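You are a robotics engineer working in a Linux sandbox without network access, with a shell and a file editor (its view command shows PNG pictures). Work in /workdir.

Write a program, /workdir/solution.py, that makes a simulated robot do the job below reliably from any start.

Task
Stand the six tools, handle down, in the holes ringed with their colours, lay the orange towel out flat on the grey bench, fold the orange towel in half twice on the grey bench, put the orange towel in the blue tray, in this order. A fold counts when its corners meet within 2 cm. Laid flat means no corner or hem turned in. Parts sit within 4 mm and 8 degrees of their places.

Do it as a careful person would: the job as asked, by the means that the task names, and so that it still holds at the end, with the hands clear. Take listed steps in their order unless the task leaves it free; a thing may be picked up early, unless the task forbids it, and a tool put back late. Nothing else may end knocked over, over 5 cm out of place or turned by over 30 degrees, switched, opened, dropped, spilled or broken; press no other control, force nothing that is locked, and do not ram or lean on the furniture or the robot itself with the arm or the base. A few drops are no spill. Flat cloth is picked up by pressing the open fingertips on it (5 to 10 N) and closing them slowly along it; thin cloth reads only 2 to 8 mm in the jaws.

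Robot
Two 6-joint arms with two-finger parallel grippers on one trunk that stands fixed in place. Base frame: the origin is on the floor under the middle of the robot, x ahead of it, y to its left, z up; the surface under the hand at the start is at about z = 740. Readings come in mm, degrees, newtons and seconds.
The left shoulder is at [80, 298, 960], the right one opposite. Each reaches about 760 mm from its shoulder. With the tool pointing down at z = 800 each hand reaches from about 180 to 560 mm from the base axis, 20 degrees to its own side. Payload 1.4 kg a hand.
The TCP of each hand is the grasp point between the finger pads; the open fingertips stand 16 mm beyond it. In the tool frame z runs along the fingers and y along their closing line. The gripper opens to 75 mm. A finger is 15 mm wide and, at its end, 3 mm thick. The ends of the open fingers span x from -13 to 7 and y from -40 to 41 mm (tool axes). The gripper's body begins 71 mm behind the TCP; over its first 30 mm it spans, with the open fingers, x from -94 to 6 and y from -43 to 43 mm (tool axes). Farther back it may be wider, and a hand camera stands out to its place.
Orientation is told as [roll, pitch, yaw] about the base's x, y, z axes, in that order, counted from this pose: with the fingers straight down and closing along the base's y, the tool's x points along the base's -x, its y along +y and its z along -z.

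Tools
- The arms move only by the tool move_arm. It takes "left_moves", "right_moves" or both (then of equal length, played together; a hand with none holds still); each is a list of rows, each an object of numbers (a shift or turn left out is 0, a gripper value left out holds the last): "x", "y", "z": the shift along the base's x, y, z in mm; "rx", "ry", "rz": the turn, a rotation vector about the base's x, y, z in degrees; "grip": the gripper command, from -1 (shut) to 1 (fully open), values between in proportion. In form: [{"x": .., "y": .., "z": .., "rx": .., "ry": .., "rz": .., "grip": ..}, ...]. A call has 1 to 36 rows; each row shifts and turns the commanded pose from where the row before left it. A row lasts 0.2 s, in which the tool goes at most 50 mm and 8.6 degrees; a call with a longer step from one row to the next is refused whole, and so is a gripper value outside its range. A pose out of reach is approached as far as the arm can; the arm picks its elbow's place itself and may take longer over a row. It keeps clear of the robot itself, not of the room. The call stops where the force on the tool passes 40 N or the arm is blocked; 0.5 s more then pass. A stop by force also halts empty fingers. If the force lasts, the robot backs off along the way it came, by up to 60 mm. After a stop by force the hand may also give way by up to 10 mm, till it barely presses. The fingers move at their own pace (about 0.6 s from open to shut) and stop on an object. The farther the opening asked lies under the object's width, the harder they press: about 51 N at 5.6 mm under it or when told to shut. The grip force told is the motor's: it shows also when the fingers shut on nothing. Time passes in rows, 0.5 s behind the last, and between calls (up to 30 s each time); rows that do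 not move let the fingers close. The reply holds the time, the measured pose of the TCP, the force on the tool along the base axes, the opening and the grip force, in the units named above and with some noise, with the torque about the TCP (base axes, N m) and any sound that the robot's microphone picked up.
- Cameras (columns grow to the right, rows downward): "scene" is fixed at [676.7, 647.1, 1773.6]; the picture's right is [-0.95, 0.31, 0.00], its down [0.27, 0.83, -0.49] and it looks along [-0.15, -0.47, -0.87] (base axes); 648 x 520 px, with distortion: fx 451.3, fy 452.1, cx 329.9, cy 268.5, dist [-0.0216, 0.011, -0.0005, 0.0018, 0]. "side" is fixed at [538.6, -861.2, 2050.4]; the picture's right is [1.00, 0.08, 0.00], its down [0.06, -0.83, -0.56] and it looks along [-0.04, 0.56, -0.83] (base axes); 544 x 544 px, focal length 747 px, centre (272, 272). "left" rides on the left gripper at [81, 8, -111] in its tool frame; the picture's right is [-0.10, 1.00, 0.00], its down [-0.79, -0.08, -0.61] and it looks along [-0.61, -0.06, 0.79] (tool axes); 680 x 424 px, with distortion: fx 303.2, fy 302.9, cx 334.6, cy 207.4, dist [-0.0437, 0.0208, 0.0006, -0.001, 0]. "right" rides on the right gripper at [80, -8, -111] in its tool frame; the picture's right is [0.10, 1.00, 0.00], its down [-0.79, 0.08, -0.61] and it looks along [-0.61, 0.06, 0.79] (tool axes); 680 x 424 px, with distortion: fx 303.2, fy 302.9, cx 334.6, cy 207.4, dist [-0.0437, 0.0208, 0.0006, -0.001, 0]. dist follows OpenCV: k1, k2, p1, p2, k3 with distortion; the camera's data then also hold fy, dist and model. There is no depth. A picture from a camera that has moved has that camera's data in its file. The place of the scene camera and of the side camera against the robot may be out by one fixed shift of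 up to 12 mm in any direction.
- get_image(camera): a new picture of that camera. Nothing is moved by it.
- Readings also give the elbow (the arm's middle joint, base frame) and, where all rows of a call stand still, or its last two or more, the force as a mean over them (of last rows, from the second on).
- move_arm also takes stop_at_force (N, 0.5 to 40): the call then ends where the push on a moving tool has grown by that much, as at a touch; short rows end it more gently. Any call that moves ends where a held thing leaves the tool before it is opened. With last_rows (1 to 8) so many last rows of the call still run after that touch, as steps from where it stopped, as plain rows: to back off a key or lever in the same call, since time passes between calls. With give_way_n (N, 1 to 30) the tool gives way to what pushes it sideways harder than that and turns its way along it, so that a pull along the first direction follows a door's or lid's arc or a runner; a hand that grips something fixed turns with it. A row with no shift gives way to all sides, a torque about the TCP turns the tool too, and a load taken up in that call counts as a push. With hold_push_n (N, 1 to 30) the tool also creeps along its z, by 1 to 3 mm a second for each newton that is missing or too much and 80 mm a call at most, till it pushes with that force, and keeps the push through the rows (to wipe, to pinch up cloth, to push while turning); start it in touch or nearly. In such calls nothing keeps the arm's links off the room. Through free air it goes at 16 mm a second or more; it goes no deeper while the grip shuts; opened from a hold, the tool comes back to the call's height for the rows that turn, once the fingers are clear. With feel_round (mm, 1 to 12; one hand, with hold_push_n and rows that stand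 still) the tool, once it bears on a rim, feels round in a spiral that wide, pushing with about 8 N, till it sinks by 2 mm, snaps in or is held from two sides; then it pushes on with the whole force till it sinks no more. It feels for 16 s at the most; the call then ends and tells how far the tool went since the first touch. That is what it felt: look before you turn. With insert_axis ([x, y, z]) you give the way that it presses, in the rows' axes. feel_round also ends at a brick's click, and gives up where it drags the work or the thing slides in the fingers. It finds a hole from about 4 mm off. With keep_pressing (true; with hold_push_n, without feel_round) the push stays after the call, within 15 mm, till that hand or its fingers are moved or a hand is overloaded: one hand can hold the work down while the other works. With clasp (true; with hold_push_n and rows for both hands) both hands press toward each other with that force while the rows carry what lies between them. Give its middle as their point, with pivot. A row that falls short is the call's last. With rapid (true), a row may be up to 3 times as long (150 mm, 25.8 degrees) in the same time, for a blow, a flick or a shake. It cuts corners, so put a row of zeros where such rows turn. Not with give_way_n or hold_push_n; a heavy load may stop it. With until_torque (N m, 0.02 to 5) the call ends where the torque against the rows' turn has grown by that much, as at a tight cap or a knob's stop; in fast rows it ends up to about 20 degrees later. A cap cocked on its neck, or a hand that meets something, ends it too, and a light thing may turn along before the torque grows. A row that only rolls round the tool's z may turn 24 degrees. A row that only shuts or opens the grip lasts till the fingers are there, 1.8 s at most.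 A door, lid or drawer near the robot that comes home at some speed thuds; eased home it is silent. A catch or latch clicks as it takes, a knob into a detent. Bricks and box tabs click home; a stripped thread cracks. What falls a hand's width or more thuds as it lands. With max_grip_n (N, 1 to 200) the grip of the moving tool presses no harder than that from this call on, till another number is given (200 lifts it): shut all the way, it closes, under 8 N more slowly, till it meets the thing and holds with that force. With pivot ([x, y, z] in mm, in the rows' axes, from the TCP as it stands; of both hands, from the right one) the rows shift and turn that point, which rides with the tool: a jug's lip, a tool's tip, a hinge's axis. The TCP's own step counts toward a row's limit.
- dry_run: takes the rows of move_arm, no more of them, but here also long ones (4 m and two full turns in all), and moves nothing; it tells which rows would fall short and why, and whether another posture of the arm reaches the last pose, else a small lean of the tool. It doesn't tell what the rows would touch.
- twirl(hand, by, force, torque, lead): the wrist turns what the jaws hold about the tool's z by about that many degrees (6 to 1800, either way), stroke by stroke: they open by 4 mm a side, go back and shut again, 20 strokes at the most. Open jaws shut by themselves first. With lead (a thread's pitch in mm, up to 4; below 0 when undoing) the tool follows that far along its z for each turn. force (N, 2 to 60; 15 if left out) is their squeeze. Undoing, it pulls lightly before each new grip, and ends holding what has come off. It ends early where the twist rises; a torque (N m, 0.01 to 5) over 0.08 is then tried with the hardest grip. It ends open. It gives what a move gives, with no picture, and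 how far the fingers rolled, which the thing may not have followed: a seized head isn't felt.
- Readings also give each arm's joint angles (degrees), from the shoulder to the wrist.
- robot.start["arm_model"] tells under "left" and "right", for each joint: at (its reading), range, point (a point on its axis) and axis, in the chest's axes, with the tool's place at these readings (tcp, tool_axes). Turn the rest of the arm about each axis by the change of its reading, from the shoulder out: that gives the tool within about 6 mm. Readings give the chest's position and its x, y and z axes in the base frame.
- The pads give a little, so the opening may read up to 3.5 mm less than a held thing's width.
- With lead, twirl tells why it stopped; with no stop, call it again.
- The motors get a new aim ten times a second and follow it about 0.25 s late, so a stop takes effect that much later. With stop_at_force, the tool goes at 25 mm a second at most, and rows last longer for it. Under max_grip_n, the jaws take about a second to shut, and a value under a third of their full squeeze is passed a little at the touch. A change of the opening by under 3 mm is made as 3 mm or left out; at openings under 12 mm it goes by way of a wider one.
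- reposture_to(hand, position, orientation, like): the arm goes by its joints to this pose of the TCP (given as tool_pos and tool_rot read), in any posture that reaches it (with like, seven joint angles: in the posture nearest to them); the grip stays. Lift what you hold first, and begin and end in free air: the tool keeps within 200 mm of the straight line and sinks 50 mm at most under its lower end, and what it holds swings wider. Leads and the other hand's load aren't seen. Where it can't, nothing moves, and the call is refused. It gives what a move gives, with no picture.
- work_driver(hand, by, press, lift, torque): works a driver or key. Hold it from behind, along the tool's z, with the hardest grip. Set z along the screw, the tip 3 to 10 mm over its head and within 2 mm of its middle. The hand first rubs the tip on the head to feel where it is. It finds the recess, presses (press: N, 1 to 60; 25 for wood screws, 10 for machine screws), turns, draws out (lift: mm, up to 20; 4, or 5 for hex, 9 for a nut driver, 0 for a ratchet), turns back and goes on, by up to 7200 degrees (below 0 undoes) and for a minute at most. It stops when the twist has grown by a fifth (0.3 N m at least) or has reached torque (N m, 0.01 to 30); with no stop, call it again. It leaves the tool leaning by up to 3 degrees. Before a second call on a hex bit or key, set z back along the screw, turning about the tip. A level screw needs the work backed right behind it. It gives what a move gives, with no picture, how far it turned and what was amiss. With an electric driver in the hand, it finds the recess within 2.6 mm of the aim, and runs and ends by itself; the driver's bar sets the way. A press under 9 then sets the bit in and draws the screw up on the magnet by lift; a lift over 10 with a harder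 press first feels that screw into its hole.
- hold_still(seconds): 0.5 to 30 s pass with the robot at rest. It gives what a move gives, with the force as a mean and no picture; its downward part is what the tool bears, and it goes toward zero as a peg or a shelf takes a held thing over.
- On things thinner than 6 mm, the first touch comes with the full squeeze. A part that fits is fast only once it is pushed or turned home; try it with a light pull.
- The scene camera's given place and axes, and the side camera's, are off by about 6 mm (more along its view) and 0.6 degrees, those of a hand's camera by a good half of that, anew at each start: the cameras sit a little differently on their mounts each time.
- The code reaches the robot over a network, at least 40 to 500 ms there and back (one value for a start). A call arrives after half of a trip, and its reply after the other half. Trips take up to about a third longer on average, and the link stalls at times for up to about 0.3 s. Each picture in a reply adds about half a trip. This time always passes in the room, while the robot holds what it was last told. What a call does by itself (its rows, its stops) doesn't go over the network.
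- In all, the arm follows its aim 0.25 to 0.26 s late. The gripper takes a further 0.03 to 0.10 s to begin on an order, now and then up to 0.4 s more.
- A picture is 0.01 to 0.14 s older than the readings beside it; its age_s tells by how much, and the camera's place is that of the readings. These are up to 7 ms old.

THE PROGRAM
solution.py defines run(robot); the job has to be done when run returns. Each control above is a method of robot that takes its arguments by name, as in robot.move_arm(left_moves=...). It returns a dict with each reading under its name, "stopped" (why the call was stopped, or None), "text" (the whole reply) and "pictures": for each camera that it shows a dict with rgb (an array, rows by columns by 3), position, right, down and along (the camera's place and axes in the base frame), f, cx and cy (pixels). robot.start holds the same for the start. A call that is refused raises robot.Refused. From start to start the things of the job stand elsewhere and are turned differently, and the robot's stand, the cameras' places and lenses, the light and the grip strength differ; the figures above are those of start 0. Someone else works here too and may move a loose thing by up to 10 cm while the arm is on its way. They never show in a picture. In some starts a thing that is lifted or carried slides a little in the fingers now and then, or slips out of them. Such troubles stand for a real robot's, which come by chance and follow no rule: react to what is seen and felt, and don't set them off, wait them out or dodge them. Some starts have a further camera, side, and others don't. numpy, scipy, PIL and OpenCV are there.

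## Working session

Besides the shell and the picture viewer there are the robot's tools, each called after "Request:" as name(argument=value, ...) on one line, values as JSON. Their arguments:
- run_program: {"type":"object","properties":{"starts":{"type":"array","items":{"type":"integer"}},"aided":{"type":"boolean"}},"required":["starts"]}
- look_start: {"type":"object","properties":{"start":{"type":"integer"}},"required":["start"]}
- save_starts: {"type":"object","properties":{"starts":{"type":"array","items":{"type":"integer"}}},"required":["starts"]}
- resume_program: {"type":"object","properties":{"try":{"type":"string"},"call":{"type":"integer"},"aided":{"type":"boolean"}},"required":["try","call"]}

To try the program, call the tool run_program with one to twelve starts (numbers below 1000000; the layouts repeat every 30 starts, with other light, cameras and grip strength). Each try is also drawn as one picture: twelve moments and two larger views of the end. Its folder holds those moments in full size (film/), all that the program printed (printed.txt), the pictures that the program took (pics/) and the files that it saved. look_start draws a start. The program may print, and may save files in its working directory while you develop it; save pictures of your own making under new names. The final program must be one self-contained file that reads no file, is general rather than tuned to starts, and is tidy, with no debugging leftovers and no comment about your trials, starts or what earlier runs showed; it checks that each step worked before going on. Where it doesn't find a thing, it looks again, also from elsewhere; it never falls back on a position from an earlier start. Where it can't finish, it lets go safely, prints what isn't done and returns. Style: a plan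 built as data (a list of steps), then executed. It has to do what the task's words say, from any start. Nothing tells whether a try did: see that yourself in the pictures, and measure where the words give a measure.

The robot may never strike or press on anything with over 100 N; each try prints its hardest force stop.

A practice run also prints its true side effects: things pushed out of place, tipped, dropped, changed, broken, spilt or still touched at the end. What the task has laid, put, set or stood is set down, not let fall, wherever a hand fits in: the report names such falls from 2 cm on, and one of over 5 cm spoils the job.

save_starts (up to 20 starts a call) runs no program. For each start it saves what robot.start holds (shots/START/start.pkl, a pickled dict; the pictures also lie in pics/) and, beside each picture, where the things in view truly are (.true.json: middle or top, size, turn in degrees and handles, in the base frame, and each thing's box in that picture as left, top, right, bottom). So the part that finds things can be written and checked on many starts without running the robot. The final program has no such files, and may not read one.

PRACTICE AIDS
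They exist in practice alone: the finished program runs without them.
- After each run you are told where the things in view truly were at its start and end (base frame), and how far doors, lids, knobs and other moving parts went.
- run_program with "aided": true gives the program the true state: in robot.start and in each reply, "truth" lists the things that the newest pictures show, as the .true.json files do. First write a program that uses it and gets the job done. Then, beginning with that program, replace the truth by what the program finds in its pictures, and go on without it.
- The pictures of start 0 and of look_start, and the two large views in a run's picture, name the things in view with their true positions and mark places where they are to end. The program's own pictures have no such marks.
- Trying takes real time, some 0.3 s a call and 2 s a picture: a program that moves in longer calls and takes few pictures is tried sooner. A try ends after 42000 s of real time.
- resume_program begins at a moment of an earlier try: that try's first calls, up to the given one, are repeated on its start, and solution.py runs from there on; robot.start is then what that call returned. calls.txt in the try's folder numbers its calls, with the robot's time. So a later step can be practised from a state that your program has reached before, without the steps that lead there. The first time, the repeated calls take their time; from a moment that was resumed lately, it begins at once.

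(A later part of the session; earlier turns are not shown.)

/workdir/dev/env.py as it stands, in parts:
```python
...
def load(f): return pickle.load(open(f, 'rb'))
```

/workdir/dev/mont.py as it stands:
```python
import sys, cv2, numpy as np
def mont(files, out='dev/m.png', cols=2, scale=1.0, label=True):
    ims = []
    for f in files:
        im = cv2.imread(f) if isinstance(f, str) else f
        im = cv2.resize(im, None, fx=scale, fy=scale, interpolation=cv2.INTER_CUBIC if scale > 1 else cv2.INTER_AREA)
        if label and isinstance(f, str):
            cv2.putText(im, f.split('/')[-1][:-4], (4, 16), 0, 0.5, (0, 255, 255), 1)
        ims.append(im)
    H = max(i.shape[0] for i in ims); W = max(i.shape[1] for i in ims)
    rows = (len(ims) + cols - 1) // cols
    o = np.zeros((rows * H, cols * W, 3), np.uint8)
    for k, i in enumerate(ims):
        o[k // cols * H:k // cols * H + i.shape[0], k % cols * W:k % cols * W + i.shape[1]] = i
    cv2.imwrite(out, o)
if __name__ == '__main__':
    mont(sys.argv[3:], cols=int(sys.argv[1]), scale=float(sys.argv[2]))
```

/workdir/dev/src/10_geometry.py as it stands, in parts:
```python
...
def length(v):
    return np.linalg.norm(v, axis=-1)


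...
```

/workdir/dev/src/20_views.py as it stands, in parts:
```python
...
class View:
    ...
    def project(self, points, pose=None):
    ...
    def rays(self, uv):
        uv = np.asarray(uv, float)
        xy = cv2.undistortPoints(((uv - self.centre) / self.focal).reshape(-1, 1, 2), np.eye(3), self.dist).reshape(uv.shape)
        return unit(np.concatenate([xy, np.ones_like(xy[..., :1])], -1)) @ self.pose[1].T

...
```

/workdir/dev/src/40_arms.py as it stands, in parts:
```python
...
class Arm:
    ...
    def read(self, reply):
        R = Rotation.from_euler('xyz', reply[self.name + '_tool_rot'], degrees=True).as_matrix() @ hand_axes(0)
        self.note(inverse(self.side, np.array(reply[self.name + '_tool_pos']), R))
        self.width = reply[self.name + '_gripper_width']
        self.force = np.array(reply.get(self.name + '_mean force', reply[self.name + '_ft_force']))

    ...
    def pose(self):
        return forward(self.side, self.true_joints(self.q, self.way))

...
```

```bash
cd /workdir && cat dev/src/0*.py dev/src/10_geometry.py dev/src/20_views.py
```

```text
import cv2
import numpy as np
from scipy.ndimage import gaussian_filter1d
from scipy.optimize import least_squares
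from scipy.spatial.transform import Rotation

# Lengths are in mm and angles in degrees.

BENCH = 740.0
UP = np.array([0.0, 0.0, 1.0])


class Failure(Exception):
    """A step could not be done."""


# ---------------------------------------------------------------- geometry

def unit(v):
    v = np.asarray(v, float)
    return v / (np.linalg.norm(v, axis=-1, keepdims=True) + 1e-12)


def length(v):
    return np.linalg.norm(v, axis=-1)


def turn(vector):
    return cv2.Rodrigues(np.radians(np.asarray(vector, float)))[0]


def turn_of(R):
    return Rotation.from_matrix(R).as_rotvec(degrees=True)


def rx(a):
    return turn([a, 0, 0])


def ry(a):
    return turn([0, a, 0])


def rz(a):
    return turn([0, 0, a])


def heading(v):
    return np.degrees(np.arctan2(v[1], v[0]))


def along(a):
    return np.array([np.cos(np.radians(a)), np.sin(np.radians(a)), 0.0])


def wrap(a, period=360.0):
    return (a + period / 2) % period - period / 2


def at_height(p, z):
    return np.array([p[0], p[1], z], float)


def hand_axes(yaw, lean=0.0, roll=0.0):
    """Tool axes with the fingers down, leaning toward the heading yaw and rolled to its left."""
    return rz(yaw) @ rx(roll) @ ry(180 - lean)


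def nudged(pose, x):
    """A pose shifted by x[:3] and turned about its own origin by x[3:6]."""
    return pose[0] + x[:3], turn(x[3:6]) @ pose[1]


# ---------------------------------------------------------------- arm kinematics
# Joints, counted alike on both sides: swing, shoulder, elbow, wrist pitch, wrist yaw, wrist roll.

SIDES = {'left': 1, 'right': -1}
UPPER_ARM, FOREARM, WRIST_LINK, SHOULDER_OUT, ELBOW_BEND = 264.0, 252.2, 74.0, 20.0, 13.76
WRIST_TO_TCP = np.array([43.97, 0.0, 166.3])


def arm_base(side):
    return np.array([60.0, 300.0 * side, 960.0])


def arm_chain(side, q):
    """Shoulder, elbow, wrist pitch joint, wrist centre, and the tool's axes."""
    pitch = q[1] + q[2] + q[3]
    a = np.radians([90, q[1], q[1] + q[2] - ELBOW_BEND, pitch])
    links = np.array([SHOULDER_OUT, UPPER_ARM, FOREARM, WRIST_LINK])
    points = arm_base(side) + np.outer(np.cumsum(links * np.sin(a)), along(q[0])) + np.outer(np.cumsum(links * np.cos(a)), UP)
    return points, rz(q[0]) @ ry(pitch) @ rx(q[4]) @ rz(q[5])


def forward(side, q):
    points, R = arm_chain(side, q)
    return points[3] + R @ WRIST_TO_TCP, R


def inverse(side, p, R):
    w = p - R @ WRIST_TO_TCP - arm_base(side)
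    swing = heading(w)
    M = rz(-swing) @ R
    pitch = np.degrees(np.arctan2(M[0, 2], M[2, 2])) % 360
    yaw = np.degrees(np.arcsin(np.clip(-M[1, 2], -1, 1)))
    roll = np.degrees(np.arctan2(M[1, 0], M[1, 1]))
    out = np.hypot(w[0], w[1]) - SHOULDER_OUT - WRIST_LINK * np.sin(np.radians(pitch))
    up = w[2] - WRIST_LINK * np.cos(np.radians(pitch))
    bend = np.arccos(np.clip((out ** 2 + up ** 2 - UPPER_ARM ** 2 - FOREARM ** 2) / (2 * UPPER_ARM * FOREARM), -1, 1))
    shoulder = np.degrees(np.arctan2(out, up) - np.arctan2(FOREARM * np.sin(bend), UPPER_ARM + FOREARM * np.cos(bend)))
    elbow = np.degrees(bend) + ELBOW_BEND
    return np.array([swing, shoulder, elbow, pitch - shoulder - elbow, yaw, roll])


def slack(q):
    """Degrees left to the nearest joint limit, or to a nearly stretched elbow."""
    return min(q[1] + 60, 112 - q[1], q[2] - 24, 160 - q[2], 88 - abs(q[3]), 88 - abs(q[4]), 118 - abs(q[5]))


def jacobian(side, q):
    """Shift (mm) and turn (degrees) of the tool for one degree at each joint."""
    points, R = arm_chain(side, q)
    tcp = points[3] + R @ WRIST_TO_TCP
    across = along(q[0] + 90)
    axes = np.array([UP, across, across, across, R @ rz(-q[5])[:, 0], R[:, 2]])
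    pivots = np.array([arm_base(side), *points, points[3]])
    return np.vstack([np.radians(np.cross(axes, tcp - pivots)).T, axes.T])


# ---------------------------------------------------------------- pictures

def camera_pose(picture):
    u, _, v = np.linalg.svd(np.column_stack([picture['right'], picture['down'], picture['along']]))
    return np.array(picture['position'], float), u @ v


def sample(image, uv):
    """Image values at pixel places; whole numbers are the pixels' corners."""
    uv = np.clip(uv, -1e4, 1e4).astype(np.float32) - 0.5
    return cv2.remap(image, uv[..., 0], uv[..., 1], cv2.INTER_LINEAR)


class View:
    """A picture, with the best known pose of its camera."""

    def __init__(self, name, picture, pose):
        self.name, self.rgb, self.pose = name, picture['rgb'], pose
        self.focal = np.array([picture['f'], picture.get('fy', picture['f'])])
        self.centre = np.array([picture['cx'], picture['cy']])
        self.dist = np.array(picture.get('dist', np.zeros(5)), float)
        self.lab = cv2.cvtColor(self.rgb.astype(np.float32) / 255, cv2.COLOR_RGB2Lab)
        self.free = np.ones(self.rgb.shape[:2], np.float32)

    def project(self, points, pose=None):
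        C, R = pose or self.pose
        local = (np.asarray(points, float) - C) @ R
        depth = np.maximum(local[..., 2], 1e-3)
        x, y = local[..., 0] / depth, local[..., 1] / depth
        k1, k2, p1, p2, k3 = self.dist
        r2 = np.minimum(x * x + y * y, 4)
        s = 1 + r2 * (k1 + r2 * (k2 + r2 * k3))
        bent = np.stack([x * s + 2 * p1 * x * y + p2 * (r2 + 2 * x * x), y * s + p1 * (r2 + 2 * y * y) + 2 * p2 * x * y], -1)
        return bent * self.focal + self.centre

    def rays(self, uv):
        uv = np.asarray(uv, float)
        xy = cv2.undistortPoints(((uv - self.centre) / self.focal).reshape(-1, 1, 2), np.eye(3), self.dist).reshape(uv.shape)
        return unit(np.concatenate([xy, np.ones_like(xy[..., :1])], -1)) @ self.pose[1].T

    def on_level(self, uv, z):
        d = self.rays(uv)
        return self.pose[0] + d * (z - self.pose[0][2]) / np.minimum(d[..., 2:], -1e-3)

    def sees(self, points, pose=None):
        return sample(self.free, self.project(points, pose)[None])[0] > 0.99

    def edges(self, points, tangents, reach, pose=None, signs=None):
        """Seeks the picture's edge across each model edge; signs give the expected Lab step along the normal."""
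        uv = self.project(points, pose)
        tangent = unit(self.project(points + 0.5 * tangents, pose) - uv)
        normal = tangent[:, ::-1] * [1, -1]
        s = np.arange(-reach - 2, reach + 2.01, 0.5)
        lines = uv[:, None] + s[:, None] * normal[:, None]
        profile = sum(sample(self.lab, lines + k * tangent[:, None]) for k in (-1, 0, 1)) / 3
        slope = 2 * gaussian_filter1d(profile, 1.4, axis=1, order=1)
        strength = length(slope * [0.6, 1, 1]) if signs is None else np.einsum('nsc,nc->ns', slope, signs)
        usable = sample(self.free, lines) > 0.99
        usable[:, 3:-3] &= usable[:, :-6] & usable[:, 6:]
        peaks = (strength[:, 1:-1] >= strength[:, :-2]) & (strength[:, 1:-1] >= strength[:, 2:]) & usable[:, 1:-1]
        merit = np.where(peaks, strength[:, 1:-1] * np.exp(-0.5 * (s[1:-1] / reach) ** 2), 0)[:, 3:-3]
        i, k = np.arange(len(uv)), merit.argmax(1) + 4
        a, b, c = strength[i, k - 1], strength[i, k], strength[i, k + 1]
        shift = s[k] + 0.25 * (a - c) / np.minimum(a - 2 * b + c, -1e-6)
        found = (merit.max(1) > 0) & (b > 1.5) & usable[:, len(s) // 2]
        return uv + shift[:, None] * normal, normal, found


class Plan:
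    """A level grid of square cells on which pictures are laid out as seen from above."""

    def __init__(self, low, high, cell):
        self.low, self.cell = np.array(low[:2], float), cell
        self.shape = tuple(np.ceil((np.array(high[:2]) - self.low) / cell).astype(int) + 1)
        self.xy = self.low + cell * np.stack(np.indices(self.shape), -1)

    def lay(self, view, image, z):
        return sample(image, view.project(np.dstack([self.xy, np.full(self.shape, z)])))

    def index(self, points):
        return (np.asarray(points, float)[..., :2] - self.low) / self.cell

    def read(self, grid, points):
        ij = self.index(points)
        return sample(grid.astype(np.float32), ij[..., ::-1].reshape(-1, ij.shape[-2] if ij.ndim > 1 else 1, 2) + 0.5).reshape(ij.shape[:-1])

    def fill(self, polygon):
        grid = np.zeros(self.shape, np.uint8)
        cv2.fillPoly(grid, [np.round(self.index(polygon)[:, ::-1] * 16).astype(np.int32)], 1, shift=4)
        return grid > 0


# Hue, its tolerance, and the least saturation of each colour.
HUES = {'red': (2, 10, 0.45), 'yellow': (47, 8, 0.62), 'green': (135, 40, 0.3), 'blue': (212, 22, 0.35),
        'purple': (275, 32, 0.28), 'orange': (20, 11, 0.5)}


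def colour_mask(view, colour):
    hsv = cv2.cvtColor(cv2.GaussianBlur(view.rgb, (0, 0), 0.7).astype(np.float32) / 255, cv2.COLOR_RGB2HSV)
    hue, tolerance, saturation = HUES[colour]
    return ((abs(wrap(hsv[..., 0] - hue)) < tolerance) & (hsv[..., 1] > saturation) & (hsv[..., 2] > 0.1)) * view.freecat: 'dev/src/0*.py': No such file or directory
```

```bash
cd /workdir && cat dev/src/30_board.py
```

```text
# ---------------------------------------------------------------- the tool board
# The board's frame lies on the bench under its middle, x toward the stand, y toward the handles' ends.

BOARD_HALF, BOARD_TOP = np.array([170.0, 110.0]), 12.0
STAND_X, STAND_HALF, STAND_TOP = 136.2, np.array([27.0, 104.0]), 52.0
RING_PITCH, RING_RADIUS = 34.0, 13.1
NOTCH_X, NOTCH_Z = -149.8 + 43.0 * np.arange(6), 30.4
HANDLE_RADIUS, HANDLE_LENGTH, HANDLE_END_Y = 6.5, 110.0, 80.0
# Direction in Lab space in which each colour stands out from wood, stone and bench.
CONTRAST = {'red': (0, 1, 0), 'yellow': (0.2, 0, 1), 'green': (0, -1, 0), 'blue': (0, 0, -1), 'purple': (0, 0.6, -0.8),
            'black': (-0.6, 0, -0.8), 'wood': (0, 0, 1), 'stone': (1, 0, 0)}
COLOURS = ('red', 'blue', 'yellow', 'green', 'purple', 'black')


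def hole_place(index):
    return np.array([STAND_X, (index - 2.5) * RING_PITCH, STAND_TOP])


def board_outline(grow=0.0):
    return np.array([[-1, -1, 0], [1, -1, 0], [1, 1, 0], [-1, 1, 0]]) * np.append(BOARD_HALF + grow, 0)


class Outline:
    """Model edges: points, tangents, the direction into the thing, and its colour contrast."""

    def __init__(self):
        self.rows = []

    def line(self, a, b, count, inward, colour):
        a, b = np.asarray(a, float), np.asarray(b, float)
        for s in (np.arange(count) + 0.5) / count:
            self.rows.append([a + s * (b - a), unit(b - a), inward, CONTRAST[colour]])

    def ring(self, centre, colour):
        for a in np.arange(14) * 360 / 14:
            self.rows.append([centre + RING_RADIUS * along(a), along(a + 90), -along(a), CONTRAST[colour]])

    def handle(self, end, axis, eye, colour, count=10):
        """The two flanks of a handle and the rim at its ferrule, as seen from eye."""
        toward = eye - end - (eye - end) @ axis * axis
        near = HANDLE_RADIUS / max(length(toward), 2 * HANDLE_RADIUS)
        toward = unit(toward)
        side = np.cross(axis, toward)
        for sign in (-1, 1):
            normal = near * toward + sign * np.sqrt(1 - near ** 2) * side
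            flank = end + HANDLE_RADIUS * normal
            self.line(flank + 6 * axis, flank + (HANDLE_LENGTH - 5) * axis, count, -normal, colour)
        rim = end + HANDLE_LENGTH * axis
        for a in (-0.5, 0.0, 0.5):
            normal = np.cos(a) * toward + np.sin(a) * side
            self.rows.append([rim + HANDLE_RADIUS * normal, np.cross(axis, normal), -axis, CONTRAST[colour]])

    def arrays(self):
        return np.array(self.rows, float).transpose(1, 0, 2)


def board_edges(eye, rings, lying):
    """What a camera at eye sees of the board, its rings, and the handles in the notches."""
    out = Outline()
    (bx, by), (sx, sy) = BOARD_HALF, STAND_HALF
    if eye[0] > -bx:
        out.line((-bx, 10 - by, BOARD_TOP), (-bx, by - 10, BOARD_TOP), 14, (1, 0, 0), 'wood')
    if eye[0] < STAND_X - sx:
        out.line((STAND_X - sx, 6 - sy, BOARD_TOP), (STAND_X - sx, sy - 6, BOARD_TOP), 10, (0, 0, 1), 'stone')
    for s in (-1, 1):
        if s * eye[1] < by:
            out.line((10 - bx, s * by, BOARD_TOP), (95, s * by, BOARD_TOP), 16, (0, -s, 0), 'wood')
        if s * (eye[0] - STAND_X) < sx:
            out.line((STAND_X + s * sx, 6 - sy, STAND_TOP), (STAND_X + s * sx, sy - 6, STAND_TOP), 14, (-s, 0, 0), 'stone')
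        if s * eye[1] < sy:
            out.line((STAND_X + 3 - sx, s * sy, STAND_TOP), (STAND_X + sx - 3, s * sy, STAND_TOP), 6, (0, -s, 0), 'stone')
    for colour, index in rings.items():
        out.ring(hole_place(index) + 0.2 * UP, colour)
    for colour, (end, axis) in lying.items():
        out.handle(end, axis, eye, colour)
    return out.arrays()


def match_edges(view, pose, edges, reach, by_colour):
    """Picture places and normals of the model edges that were found, and which those are."""
    points, tangents, inward, contrast = edges
    signs = None
    if by_colour:
        uv = view.project(points, pose)
        tangent, inside = view.project(points + tangents, pose) - uv, view.project(points + inward, pose) - uv
        signs = contrast * np.sign(tangent[:, 1] * inside[:, 0] - tangent[:, 0] * inside[:, 1])[:, None]
    uv, normal, found = view.edges(points, tangents, reach, pose, signs)
    return uv[found], normal[found], found


def fit_camera(view, guess, spread, rings, lying, reaches):
    """Camera pose in the board's frame, its information matrix, and the count and share of edges that agree."""
    x = np.zeros(6)
    for reach in reaches:
        pose = nudged(guess, x)
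        edges = board_edges(pose[0], rings, lying)
        uv, normal, found = match_edges(view, pose, edges, reach, reach > 3)
        points = edges[0][found]
        noise = max(reach / 5, 0.4)

        def misfit(y):
            across = ((view.project(points, nudged(guess, y)) - uv) * normal).sum(1) / noise
            return np.concatenate([np.sign(across) * np.sqrt(np.log1p(across ** 2)), y / spread])

        solved = least_squares(misfit, x, method='lm', max_nfev=150)
        x = solved.x
    agree = int((abs(solved.fun[:-6]) < 1.15).sum())
    return nudged(guess, x), solved.jac.T @ solved.jac, agree, agree / max(view.sees(edges[0], nudged(guess, x)).sum(), 1)


def search_board(view):
    """Rough place and heading of the board, and a score from 0 to 1, by the row of handles and the row of rings."""
    plan = Plan((100, -250), (900, 700), 4.0)
    colours = sum(colour_mask(view, c) for c in COLOURS[:-1]).astype(np.float32)
    layers = []
    for z, blur in ((NOTCH_Z, 1.3), (STAND_TOP, 1.5)):
        laid = plan.lay(view, colours, BENCH + z)
        layers.append(cv2.GaussianBlur(laid, (0, 0), blur) - cv2.GaussianBlur(laid, (0, 0), 5))
    marks = [np.array([[x, y, 0] for x in NOTCH_X[:-1] for y in np.linspace(-24, 72, 7)]),
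             np.array([hole_place(k) for k in range(6) for _ in range(4)])]
    best = (-1, None, None)
    for yaw in range(-60, 61, 3):
        score = 0
        for layer, points in zip(layers, marks):
            kernel = np.zeros((97, 97), np.float32)
            np.add.at(kernel, tuple(np.round((points @ rz(yaw).T)[:, :2] / plan.cell + 48).astype(int).T), 1)
            score = score + cv2.filter2D(layer, -1, kernel, borderType=cv2.BORDER_CONSTANT)
        k = np.unravel_index(score.argmax(), score.shape)
        best = max(best, (score[k] / 22, plan.xy[k], yaw), key=lambda b: b[0])
    return best[1], best[2], best[0]


def read_order(view, pose, places, radius):
    """Which colour is at which of six places; the black one is where no other is."""
    masks = [colour_mask(view, c).astype(np.float32) for c in COLOURS[:-1]]
    spots = view.project(np.array([[p + d for d in radius] for p in places]), pose)
    return np.array([sample(m, spots).mean(1) for m in masks])


def find_fingertips(views):
    """The tips of the two open fingers: what stays dark through several pictures of one hand."""
    grey = np.percentile([v.rgb[140:235].max(2).astype(np.float32) for v in views], 80, axis=0)
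    tips = []
    for u0, u1 in ((215, 305), (365, 465)):
        crop = cv2.resize(grey[:, u0:u1], None, fx=4, fy=4, interpolation=cv2.INTER_CUBIC)
        dark = crop < (np.percentile(crop[-40:], 15) + np.percentile(crop[:120], 15)) / 2
        labels = cv2.connectedComponents(cv2.morphologyEx(dark.astype(np.uint8), cv2.MORPH_OPEN, np.ones((5, 5))))[1]
        v, u = np.nonzero(labels == np.bincount(labels[-8:].ravel(), minlength=2)[1:].argmax() + 1)
        if not len(v):
            return None
        tips.append([u0 + (u[v < v.min() + 16].mean() + 0.5) / 4, 140 + v.min() / 4])
    return np.array(tips)
```

```bash
cd /workdir && cat dev/src/40_arms.py dev/src/50_survey.py dev/devlib.py dev/t1.py dev/env.py dev/build.sh
```

```text
# ---------------------------------------------------------------- arms

FULL_OPENING = 75.0
FINGERTIPS = np.array([[5.8, -39.0, 13.5], [5.8, 39.0, 13.5]])
# How far the command must lead each joint before it moves, upward and downward in angle.
FRICTION = np.array([[0.3, 1.5, 0.85, 1.3, 1.1, 0.85], [-0.3, -1.45, -1.35, -1.3, -1.1, -0.85]])
GEAR_PLAY = np.array([0.25, 0.0, 0.0, 0.0, 0.1, 0.1])
STIFFNESS = np.array([80.0, 80.0, 80.0, 10.0, 10.0, 10.0])  # N m for one radian
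WRIST_LEAD = np.array([0.0, 0.0, 0.0, 0.6, 0.6, 0.6])  # rows by which the slow wrist is led
# Spread of an arm's errors: six joint offsets, the camera's shift and turn, the wrist's sag.
ARM_ERROR_SPREAD = np.array([1.0, 1.0, 1.2, 2.0, 2.0, 2.0, 3.5, 3.5, 3.5, 0.35, 0.35, 0.35, 0.4])


class Arm:
    """One arm: what it reads, what it was told, and its calibration."""

    def __init__(self, name, start):
        self.name, self.side = name, SIDES[name]
        self.errors = np.zeros(len(ARM_ERROR_SPREAD))
        self.q, self.way = None, np.zeros(6)
        self.read(start)
        self.aim = self.q.copy()
        p, R = forward(self.side, self.q)
        C, axes = camera_pose(start['pictures'][name])
        self.given_mount = R.T @ (C - p), R.T @ axes

    def read(self, reply):
        R = Rotation.from_euler('xyz', reply[self.name + '_tool_rot'], degrees=True).as_matrix() @ hand_axes(0)
        self.note(inverse(self.side, np.array(reply[self.name + '_tool_pos']), R))
        self.width = reply[self.name + '_gripper_width']
        self.force = np.array(reply.get(self.name + '_mean force', reply[self.name + '_ft_force']))

    def read_picture(self, picture):
        C, axes = camera_pose(picture)
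        R = axes @ self.given_mount[1].T
        self.note(inverse(self.side, C - R @ self.given_mount[0], R))

    def note(self, q):
        if self.q is not None:
            self.way = np.clip(self.way + (q - self.q) / np.maximum(GEAR_PLAY, 0.2), -1, 1)
        self.q = q

    def true_joints(self, q, way=0.0, errors=None):
        errors = self.errors if errors is None else errors
        reach = UPPER_ARM * np.sin(np.radians(q[1])) + FOREARM * np.sin(np.radians(q[1] + q[2] - ELBOW_BEND))
        sag = np.array([0, 0.0013 * (reach - 300), 0, (0.9 + errors[12]) * np.sin(np.radians(q[1:4].sum())), 0, 0])
        return q + errors[:6] + sag - GEAR_PLAY * way

    def joints_for(self, pose):
        q = inverse(self.side, *pose)
        return 2 * q - self.true_joints(q)

    def slack(self, pose):
        q = self.joints_for(pose)
        return slack(q) if q[2] > ELBOW_BEND + 3 else q[2] - 24 - length(forward(self.side, self.true_joints(q))[0] - pose[0]) / 3

    @property
    def pose(self):
        return forward(self.side, self.true_joints(self.q, self.way))

    def mount(self, errors=None):
        return nudged(self.given_mount, (self.errors if errors is None else errors)[6:12])

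    def camera(self, pose=None, errors=None):
        (p, R), (C, axes) = pose or self.pose, self.mount(errors)
        return p + R @ C, R @ axes

    def tool_for(self, camera):
        C, axes = self.mount()
        R = camera[1] @ axes.T
        return camera[0] - R @ C, R

    def hide_gripper(self, view):
        """Marks the fingers and the gripper's body as not to be read in this hand's picture."""
        half = self.width / 2
        parts = [[(x, y, z) for x, z in ((9, -69), (-90, -69), (9, -90)) for y in (-60, 60)]]
        for s in (-1, 1):
            parts.append([(x, s * (half + y), z) for x, z, thick in ((8, 17, 4), (-5, 17, 4), (8, -8, 7), (-22, -8, 7)) for y in (-0.5, thick)])
            parts.append([(x, s * (half + y), z) for x, z, thick in ((8, -8, 7), (-22, -8, 7), (9, -50, 19), (9, -70, 21), (-72, -70, 21))
                          for y in (-0.5, thick)])
        for part in parts:
            hull = cv2.convexHull(np.round(view.project(part, self.mount())).astype(np.int32))
            cv2.fillConvexPoly(view.free, hull, 0)
        view.free = cv2.erode(view.free, np.ones((3, 3)))

    def lean_for(self, q, force):
        """How far the command must lie beyond the joints for the tool to push with this force."""
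        return np.degrees(np.degrees(jacobian(self.side, q)[:3].T @ force / 1000) / STIFFNESS)

    def aims(self, track):
        """Commands, one for each row, that take the joints along a track in spite of their friction."""
        where, lead, out = self.q.copy(), np.clip(self.aim - self.q, FRICTION[1], FRICTION[0]), []
        for k, q in enumerate(track):
            step = q - where
            moves = abs(step) > 0.12
            lead = np.where(moves, np.where(step > 0, FRICTION[0], FRICTION[1]), lead)
            where = np.where(moves, q, where)
            out.append(where + lead + WRIST_LEAD * (track[min(k + 1, len(track) - 1)] - q))
        return out


def pose_between(a, b, share):
    return a[0] + share * (b[0] - a[0]), turn(share * turn_of(b[1] @ a[1].T)) @ a[1]


class Rig:
    """Both arms and all cameras."""

    def __init__(self, robot):
        self.robot = robot
        self.arms = {name: Arm(name, robot.start) for name in SIDES}
        self.left, self.right = self.arms['left'], self.arms['right']
        self.fixed = {name: camera_pose(p) for name, p in robot.start['pictures'].items() if name not in SIDES}
        self.stopped = None

    def other(self, arm):
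        return self.right if arm is self.left else self.left

    def look(self, name):
        picture = self.robot.get_image(camera=name)['pictures'][name]
        if name in self.fixed:
            return View(name, picture, self.fixed[name])
        arm = self.arms[name]
        arm.read_picture(picture)
        view = View(name, picture, arm.camera())
        view.joints = arm.q, arm.way
        arm.hide_gripper(view)
        return view

    def play(self, aims, grips=None, rest=0, **options):
        """Sends joint commands, a list for each arm, as rows; grips lists an opening (mm) or None for each of them."""
        grips = grips or {}
        rows = {arm: [] for arm in aims}
        last = {arm: forward(arm.side, arm.aim) for arm in aims}
        for k in range(len(next(iter(aims.values())))):
            poses = {arm: forward(arm.side, aims[arm][k]) for arm in aims}
            steps = {arm: np.append(poses[arm][0] - last[arm][0], turn_of(poses[arm][1] @ last[arm][1].T)) for arm in aims}
            parts = 1 + int(max(max(length(s[:3]) / 49, length(s[3:]) / 8.5) for s in steps.values()))
            for arm in aims:
                row = dict(zip(('x', 'y', 'z', 'rx', 'ry', 'rz'), (steps[arm] / parts).tolist()))
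                if arm in grips and grips[arm][k] is not None:
                    row['grip'] = float(np.clip(2 * grips[arm][k] / FULL_OPENING - 1, -1, 1))
                rows[arm] += [row] * parts
            last = poses
        count = len(next(iter(rows.values()))) + rest
        for first in range(0, count, 36):
            reply = self.robot.move_arm(**{arm.name + '_moves': (rows[arm] + [{}] * rest)[first:first + 36] for arm in aims}, **options)
            self.take(reply)
            if self.stopped:
                break
        for arm in aims:
            arm.aim = arm.q.copy() if self.stopped else aims[arm][-1]
        return not self.stopped

    def take(self, reply):
        self.stopped = reply['stopped']
        for arm in self.arms.values():
            arm.read(reply)

    def tracks(self, paths, speed, straight=True):
        """Joint tracks, row by row, through the waypoints of each arm; all arms pass their waypoints together."""
        last = {arm: arm.pose for arm in paths}
        tracks = {arm: [] for arm in paths}
        for k in range(len(next(iter(paths.values())))):
            ends = {arm: (arm.joints_for(last[arm]), arm.joints_for(paths[arm][k])) for arm in paths}
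            need = max(max(length(paths[arm][k][0] - last[arm][0]) / (0.2 * speed), length(turn_of(paths[arm][k][1] @ last[arm][1].T)) / 6.5,
                           abs(ends[arm][1] - ends[arm][0]).max() / 7) for arm in paths)
            shares = np.linspace(0, 1, int(np.ceil(need + 1e-6)) + 1)[1:]
            for arm in paths:
                a, b = ends[arm]
                tracks[arm] += [arm.joints_for(pose_between(last[arm], paths[arm][k], s)) if straight else a + s * (b - a) for s in shares]
                last[arm] = paths[arm][k]
        return tracks

    def move(self, paths, speed=160.0, straight=True, opening=None, rest=1, push=None):
        """Moves the arms through their waypoints, setting the opening at the outset and pushing as told all along."""
        aims = {}
        for arm, track in self.tracks(paths, speed, straight).items():
            track = [np.clip(q, [-170, -80, 20, -86, -86, -116], [170, 115, 165, 86, 86, 116]) for q in track]
            aims[arm] = [a + (0 if push is None else arm.lean_for(q, push)) for a, q in zip(arm.aims(track), track)]
        grips = {arm: [opening] * len(aims[arm]) for arm in aims}
        return self.play(aims, grips, rest)

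    def grip(self, arms, openings, rest=0, **options):
        """Takes the fingers through a list of openings, one for each row, with the arms at rest."""
        return self.play({arm: [arm.aim] * len(openings) for arm in arms}, {arm: openings for arm in arms}, rest, **options)

    def settle(self, goals, tolerance=1.5, point=np.zeros(3), weights=(1, 1, 1), tries=5):
        """Works the joints free of their friction until a point of each tool is at its goal; tells the largest miss."""
        for attempt in range(tries + 1):
            aims, worst = {}, 0.0
            for arm, goal in goals.items():
                p, R = arm.pose
                miss = np.append((goal[0] + goal[1] @ point - p - R @ point) * weights, turn_of(goal[1] @ R.T))
                worst = max(worst, length(miss[:3]))
                if length(miss[:3]) < tolerance and length(miss[3:]) < 1.5 + tolerance / 2:
                    continue
                J = jacobian(arm.side, arm.q)
                J[:3] = (J[:3] + np.radians(np.cross(J[3:].T, R @ point)).T) * np.array(weights)[:, None]
                free, scale = np.ones(6, bool), np.array([1, 1, 1, 0.6, 0.6, 0.6])
                for _ in range(2):
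                    A = J * scale[:, None] * free
                    step = np.linalg.solve(A.T @ A + np.diag([0.6, 0.6, 0.6, 0.05, 0.05, 0.02]), A.T @ (miss * scale))
                    free = abs(step) > [0.12, 0.15, 0.15, 0.05, 0.05, 0.3]
                lead = arm.aim - arm.q
                needed = np.where(step > 0, FRICTION[0], FRICTION[1]) * 0.9
                needed = np.where(lead / needed > 0.75, lead, needed)
                aims[arm] = [arm.q + np.where(free, step + needed, 0.6 * lead)]
            if not aims or attempt == tries:
                break
            self.play(aims, rest=2)
        return worst


# ---------------------------------------------------------------- finding the board and calibrating on it

class Board:
    """Where the board is, which ring has which colour, and which tools still lie in which notches."""

    def __init__(self, xy, yaw):
        self.place = np.array([xy[0], xy[1], yaw], float)
        self.rings = {'black': 0, 'yellow': 1, 'red': 2, 'purple': 3, 'green': 4, 'blue': 5}
        self.lying = {c: (np.array([x, HANDLE_END_Y, NOTCH_Z]), np.array([0.0, -1.0, 0.0])) for c, x in zip(COLOURS, NOTCH_X)}

    @property
    def pose(self):
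        return at_height(self.place, BENCH), rz(self.place[2])

    def to_base(self, points):
        return self.pose[0] + np.asarray(points, float) @ self.pose[1].T

    def local(self, pose):
        origin, R = self.pose
        return R.T @ (pose[0] - origin), R.T @ pose[1]

    def placed(self, pose):
        return self.to_base(pose[0]), self.pose[1] @ pose[1]

    def sight(self, view):
        """The camera's pose against the board from this picture alone, with its information matrix, or None."""
        guesses = [self.local(view.pose)]
        xy, yaw, score = search_board(view)
        if score > 0.3:
            guesses.append(Board(xy, yaw).local(view.pose))
        reaches = (10, 6, 4, 3, 2) if view.name in SIDES else (5, 4, 3, 2)
        fits = [fit_camera(view, guess, np.repeat([30.0, 4.0], 3), self.rings, self.lying, reaches) for guess in guesses]
        pose, information, agree, share = max(fits, key=lambda fit: fit[2])
        return (pose, information) if agree > 70 and share > 0.6 else None


def viewing_pose(arm, target, distance, yaw, roll=0.0):
    """A hand pose that shows the target in the free upper half of the picture, as nearly from above as the arm allows."""
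    for lean in range(0, 70, 4):
        R = hand_axes(yaw, lean, roll)
        pose = target - distance * R @ unit([-0.43, 0, 0.9]) - R @ arm.mount()[0], R
        if arm.slack(pose) > 6 and pose[0][0] > 200 and pose[0][2] > BENCH + 120:
            return pose
    return None


def calibrate(rig, board, sightings, fingertips):
    """Fits the board's place, the arms' errors and the fixed cameras to all sightings of the board at once."""
    names = list(rig.arms) + list(rig.fixed)
    spreads = [ARM_ERROR_SPREAD if name in rig.arms else np.repeat([6.0, 0.5], 3) for name in names]
    cuts = np.cumsum([3] + [len(s) for s in spreads])[:-1]
    floor = np.diag(np.repeat([0.7, 0.15], 3) ** 2)
    weights = [np.linalg.cholesky(np.linalg.inv(3 * np.linalg.inv(information) + floor)).T for _, _, information in sightings]

    def misfit(x):
        place, *errors = np.split(x, cuts)
        errors, trial = dict(zip(names, errors)), Board(place[:2], place[2])
        out = [x[3:] / np.concatenate(spreads)]
        for (view, seen, _), weight in zip(sightings, weights):
            e = errors[view.name]
            if view.name in rig.arms:
                arm = rig.arms[view.name]
                pose = trial.local(arm.camera(forward(arm.side, arm.true_joints(*view.joints, e)), e))
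            else:
                pose = trial.local(nudged(view.pose, e))
            out.append(weight @ np.append(pose[0] - seen[0], turn_of(pose[1] @ seen[1].T)))
        for view, tips in fingertips:
            out.append((view.project(FINGERTIPS, rig.arms[view.name].mount(errors[view.name])) - tips).ravel() / 0.8)
        return np.concatenate(out)

    solved = least_squares(misfit, np.append(board.place, np.zeros(sum(map(len, spreads)))), loss='soft_l1', f_scale=2.0, max_nfev=25)
    board.place, *errors = np.split(solved.x, cuts)
    return dict(zip(names, errors)), solved.fun


def rest_pose(arm):
    """Raised at its own side, out of the cameras' and the other arm's way."""
    return np.array([260.0, 400.0 * arm.side, 1020.0]), hand_axes(25 * arm.side, 20)


def survey(rig):
    """Finds the board, looks at it from several sides with each hand, and calibrates."""
    rig.move({arm: [rest_pose(arm)] for arm in rig.arms.values()}, straight=False, opening=FULL_OPENING, rest=3)
    views = [rig.look(name) for name in list(rig.fixed) + ['left']]
    xy, yaw, score = max((search_board(view) for view in views), key=lambda found: found[2])
    if score < 0.3:
        raise Failure('the tool board is not in view')
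    board = Board(xy, yaw)
    shots = {'left': ((-20, 330, 0, 0), (20, 260, -45, 10), (60, 250, 30, -12), (-60, 260, 85, 0), (10, 250, 70, -25), (0, 280, 110, 15)),
             'right': ((-20, 430, 55, 0), (30, 380, 25, 20), (0, 380, 95, -10), (-30, 420, 75, 15), (0, 400, 45, -15))}
    fingertips = []
    for arm in (rig.right, rig.left):
        own = []
        for x, distance, yaw, roll in shots[arm.name]:
            pose = viewing_pose(arm, board.to_base([x, 0, NOTCH_Z]), distance, yaw, roll)
            if pose is not None:
                rig.move({arm: [pose]}, straight=False, rest=4)
                own.append(rig.look(arm.name))
        if arm is rig.right:
            rig.move({arm: [rest_pose(arm)]}, straight=False)
        views += own
        tips = find_fingertips(own)
        if tips is not None and length(tips - own[0].project(FINGERTIPS, arm.mount())).max() < 30:
            fingertips.append((own[0], tips))
    sightings = [(view, *seen) for view in views for seen in [board.sight(view)] if seen]
    errors, fun = calibrate(rig, board, sightings, fingertips)
    for name, error in errors.items():
        if name in rig.arms:
            rig.arms[name].errors = error
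        else:
            rig.fixed[name] = nudged(rig.fixed[name], error)
    LOG('survey', len(views), [v.name[0] for v, _, _ in sightings], len(fingertips), board.place, 'cost', (fun ** 2).sum(), len(fun), errors)
    return board


# ======== development helpers (not part of the final program)
import os, pickle, time, traceback
np.set_printoptions(precision=1, suppress=True, linewidth=220)
_STATE = dict(t=0.0, calls=0, truth={}, n=0)
def LOG(*a):
    with open('log.txt', 'a') as f:
        print('%6.1f #%d' % (_STATE['t'], _STATE['calls']), *[round(float(x), 2) if isinstance(x, (float, np.floating)) else x for x in a], file=f)
def SAVE(name, image):
    _STATE['n'] += 1
    cv2.imwrite('d%03d_%s.png' % (_STATE['n'], name), np.ascontiguousarray(image[..., ::-1]) if image.ndim == 3 else image)
def DUMP(name, thing):
    _STATE['n'] += 1
    pickle.dump(thing, open('d%03d_%s.pkl' % (_STATE['n'], name), 'wb'))
def TRUTH(name):
    return _STATE['truth'].get(name)
def ALIAS():
    import sys, types
    m = types.ModuleType('<run_path>'); m.__dict__.update(globals()); sys.modules['<run_path>'] = m
class Spy:
    def __init__(self, robot):
        ALIAS()
        self._r = robot; self.start = robot.start; self.Refused = robot.Refused
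        self._see(robot.start)
    def _see(self, r):
        _STATE['t'] = r.get('t', _STATE['t'])
        for o in r.get('truth', []):
            if 'centre' in o: _STATE['truth'][o['name']] = o
        odd = {k: v for k, v in r.items() if not any(s in k for s in ('tool_', 'ft_force', 'torque', 'gripper_', 'joint angles', 'elbow', 'chest', 'truth', 'pictures', 'text', 'arm_model', 'joints allow', 'mean force', 'taken')) and k != 't' and v}
        if odd: LOG('  REPLY', odd)
    def __getattr__(self, name):
        def call(**k):
            r = getattr(self._r, name)(**k)
            _STATE['calls'] += 1
            self._see(r)
            return r
        return call
def CHECKPOINT(tag, rig, *things):
    robot, rig.robot = rig.robot, None
    pickle.dump((rig, things), open('cp_%d.pkl' % _STATE['calls'], 'wb'))
    rig.robot = robot
    LOG('checkpoint', tag)
def RESTORE(robot, path):
    rig, things = pickle.load(open(path, 'rb'))
    rig.robot = robot
    _STATE['calls'] = int(path.split('_')[-1][:-4])
    return (rig, *things)

def run(robot):
    robot = Spy(robot)
    rig = Rig(robot)
    t = time.process_time()
    board = survey(rig)
    LOG('cpu', time.process_time() - t, TRUTH('tool board'))
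    L, R = rig.left, rig.right
    shots = []
    goal = (np.array([430., 200, 900]), hand_axes(0, 45))
    rig.move({L: [goal]}, straight=False, opening=13)
    LOG('move err', L.pose[0] - goal[0]); LOG('settled', rig.settle({L: goal}, 1.0))
    for tgt, d, yaw in (([340, 200, 930], 330, 75), ([340, 200, 960], 300, 100)):
        A = hand_axes(yaw, 52)
        pose = np.array(tgt) - d * A @ unit([-0.43, 0, 0.9]) - A @ R.mount()[0], A
        LOG(R.slack(pose), pose[0])
        rig.move({R: [pose]}, straight=False, rest=4)
        shots.append((rig.look('right'), L.pose))
    for n in rig.fixed: shots.append((rig.look(n), L.pose))
    DUMP('shots', shots)
    rig.move({R: [rest_pose(R)]}, straight=False)
    rng = np.random.default_rng(1)
    for k in range(8):
        goal = (np.array([rng.uniform(450, 640), rng.uniform(150, 350), rng.uniform(880, 920)]), hand_axes(rng.uniform(-20, 20), 57))
        rig.move({L: [goal]}, rest=2)
        e0 = L.pose[0] - goal[0]; c = _STATE['calls']
        LOG('move err', e0, 'settled', rig.settle({L: goal}, 0.6, weights=(1, 1, .4)), L.pose[0] - goal[0], turn_of(L.pose[1] @ goal[1].T), _STATE['calls'] - c)
    # press on the bare bench
    for lean, p in ((0, [300., -60, 0]), (25, [330., -60, 0])):
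        A = hand_axes(30, lean)
        top = (at_height(p, 800), A)
        rig.move({R: [top]}, straight=False, opening=40)
        rig.move({R: [(at_height(p, 760), A)]}, speed=60); rig.settle({R: (at_height(p, 760), A)}, 2)
        for f in (0, 3, 6, 9, 12):
            goal = (at_height(p, 755), A)
            rig.move({R: [goal]}, speed=30, push=-f * UP, rest=5)
            LOG('press', lean, f, R.pose[0], turn_of(R.pose[1] @ A.T), R.force, R.aim - R.q)
        rig.move({R: [top]})
import glob, sys
sys.path.insert(0, '/workdir/dev')
for _f in sorted(glob.glob('/workdir/dev/src/[0-8]*.py')) + ['/workdir/dev/devlib.py']:
    exec(compile(open(_f).read(), _f, 'exec'))
ALIAS()
from mont import mont
def LOG(*a): print(*[round(float(x), 2) if isinstance(x, (float, np.floating)) else x for x in a])
def SAVE(name, image): pass
def DUMP(name, thing): pass
def load(f): return pickle.load(open(f, 'rb'))
#!/bin/bash
# usage: build.sh main.py
cd /workdir; cat dev/src/[0-8]*.py dev/devlib.py "$1" > solution.py && python3 -c "
import ast;ast.parse(open('/workdir/solution.py').read())" && date
```

```bash
cd /workdir && cat > dev/b1.py <<'E'
exec(open('dev/env.py').read())
shots = load('runs/006_start1/d001_shots.pkl')
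ims=[]
for v,(p,R) in shots[:2]:
    im = cv2.resize(v.rgb[...,::-1], None, fx=2, fy=2, interpolation=cv2.INTER_CUBIC)
    for x in range(-100, 101, 20):
        for z in range(-160, 21, 20):
            u = v.project(p + R@np.array([x,0,z.__float__()]))*2
            cv2.circle(im, tuple(np.round(u).astype(int)), 3 if (x==0 and z==0) else 1, (0,0,255) if x==0 or z==0 else (0,255,0), -1)
    ims.append(cv2.rotate(im, cv2.ROTATE_180))
cv2.imwrite('dev/m.png', np.vstack(ims))
E
python3 dev/b1.py
```

```text
(no output)
```

View /workdir/dev/m.png

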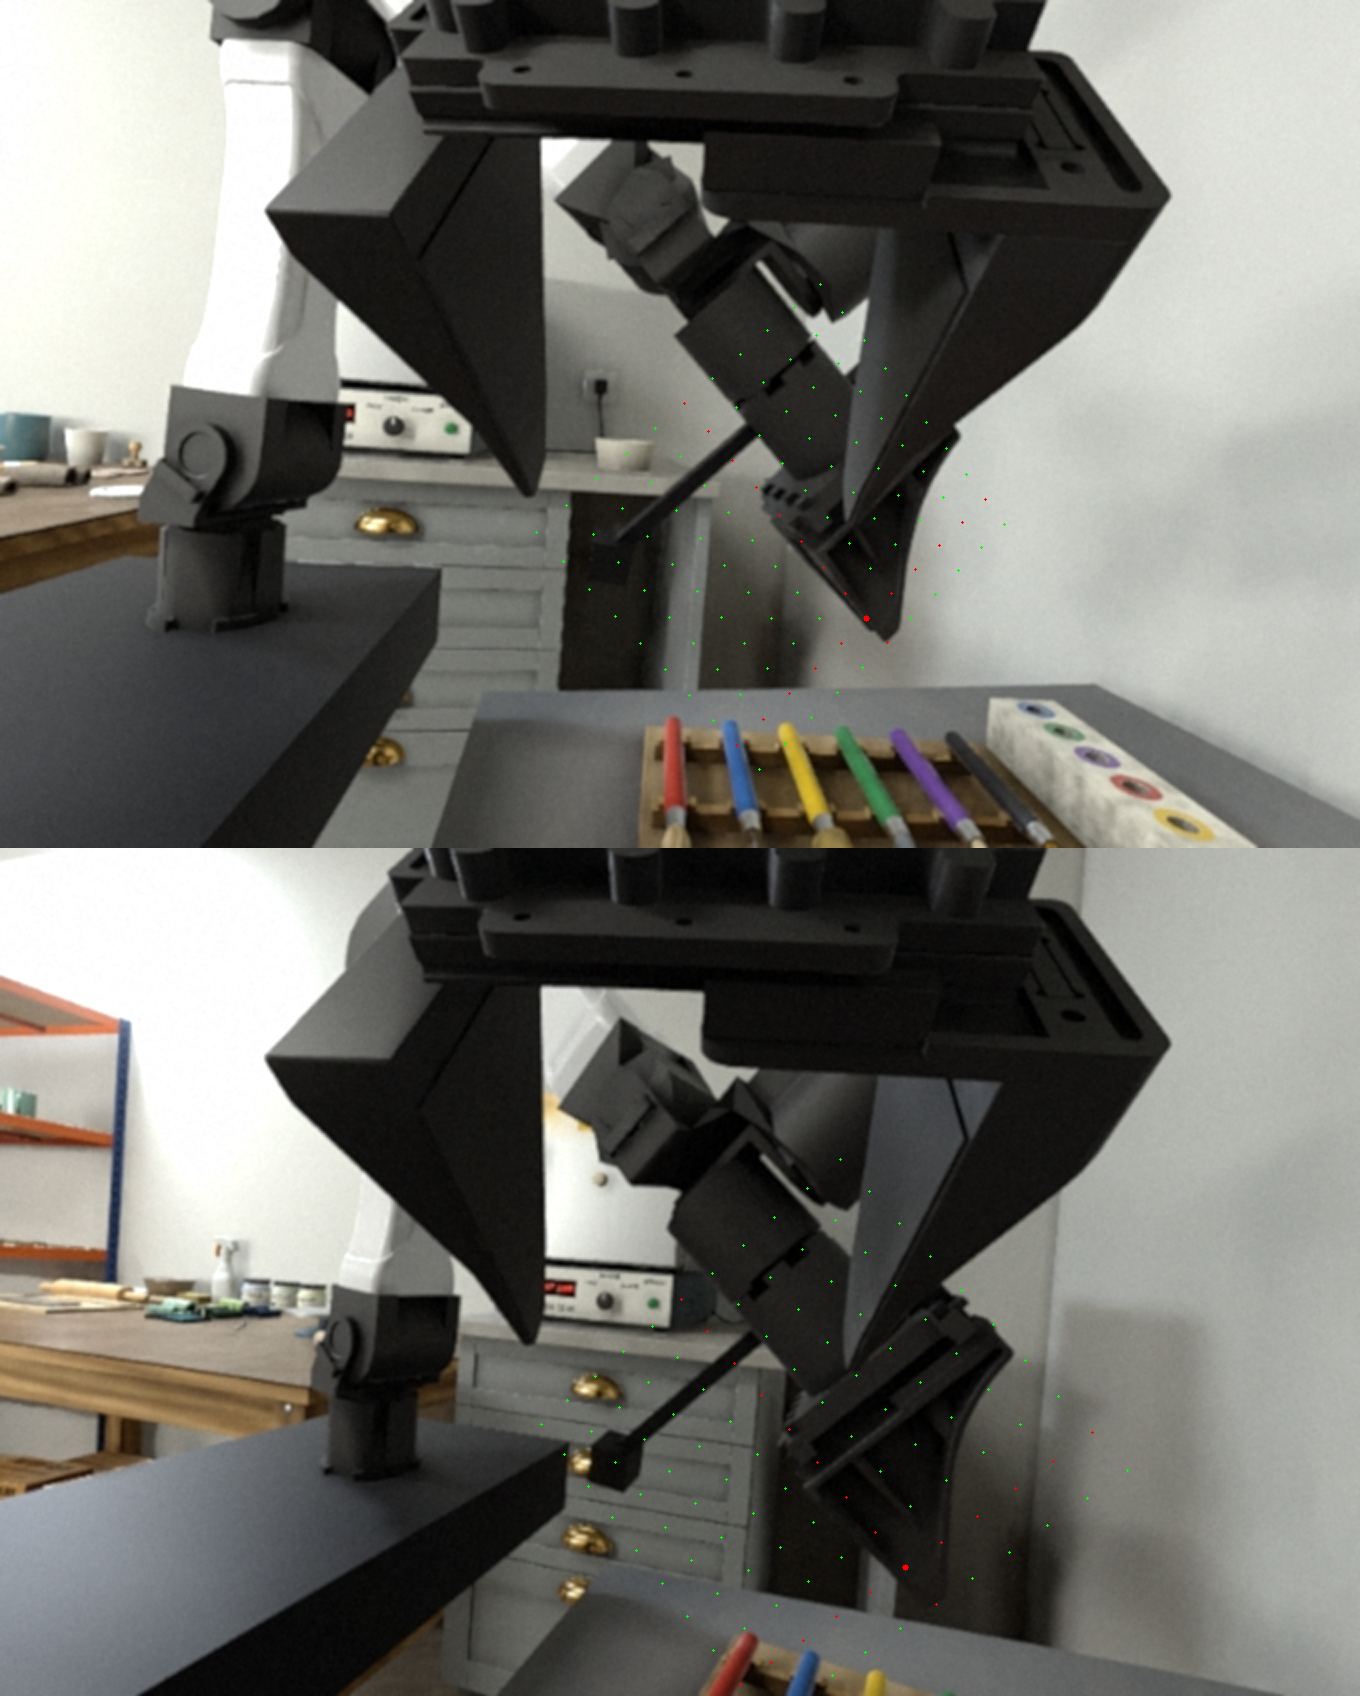

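```bash
cd /workdir && cat > dev/b1.py <<'E'
exec(open('dev/env.py').read())
shots = load('runs/006_start1/d001_shots.pkl')
def tri(pts):
    A=np.zeros((3,3)); b=np.zeros(3); rays=[]
    for (v,(p,R)),(u,w) in zip(shots,pts):
        d = R.T@v.rays(np.array([[680-u/2, 424-w/2]]))[0]; C=R.T@(v.pose[0]-p)
        M=np.eye(3)-np.outer(d,d); A+=M; b+=M@C; rays.append((C,d))
    X=np.linalg.solve(A,b); return X, [round(length(np.cross(X-C,d)),1) for C,d in rays]
print('base corner',tri([(959,433),(1013,505)]))
print('tip',tri([(888,640),(935,760)]))
print('other base',tri([(822,553),(806,640)]))
print('cam',tri([(610,562),(615,613)]))
v,(p,R)=shots[1]
for y in (-7,-20,-30):
  out=[]
  for u,w in [(1013,505),(995,540),(970,575),(955,615),(948,680),(945,745),(935,760),(995,475),(945,440)]:
    d = R.T@v.rays(np.array([[680-u/2, 424-w/2]]))[0]; C=R.T@(v.pose[0]-p)
    out.append((C+d*(y-C[1])/d[1])[[0,2]])
  print(y,*out)
ims=[cv2.resize(np.clip(255*(cv2.rotate(v.rgb[...,::-1],cv2.ROTATE_180)/255.)**0.55,0,255).astype(np.uint8)[r0:r0+200,270:530], None, fx=3, fy=3, interpolation=cv2.INTER_CUBIC) for (v,_),r0 in zip(shots[:2],(150,200))]
cv2.imwrite('dev/m.png', np.hstack(ims))
E
python3 dev/b1.py
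```

```text
base corner (array([-95. , -30.6, -55.2]), [np.float64(1.9), np.float64(1.9)])
tip (array([-0.2, -4.6, 17.2]), [np.float64(1.4), np.float64(1.4)])
other base (array([  2.2, -36.6, -63.5]), [np.float64(1.0), np.float64(1.0)])
cam (array([  84.2,    9.1, -121.7]), [np.float64(0.1), np.float64(0.1)])
-7 [-97.1 -47.7] [-81.8 -40.9] [-64.2 -35.7] [-48.1 -26.2] [-27.3  -6.3] [-7.7 14.8] [ 0.  17.5] [-100.   -61.9] [-94.5 -86.5]
-20 [-95.4 -50.9] [-80.9 -44.4] [-64.  -39.5] [-48.7 -30.4] [-28.9 -11.4] [-10.2   8.7] [-2.8 11.2] [-98.2 -64.5] [-93.  -87.9]
-30 [-94.1 -53.4] [-80.1 -47.1] [-63.9 -42.4] [-49.1 -33.7] [-30.1 -15.4] [-12.1   4. ] [-5.   6.5] [-96.8 -66.5] [-91.8 -89. ]
```

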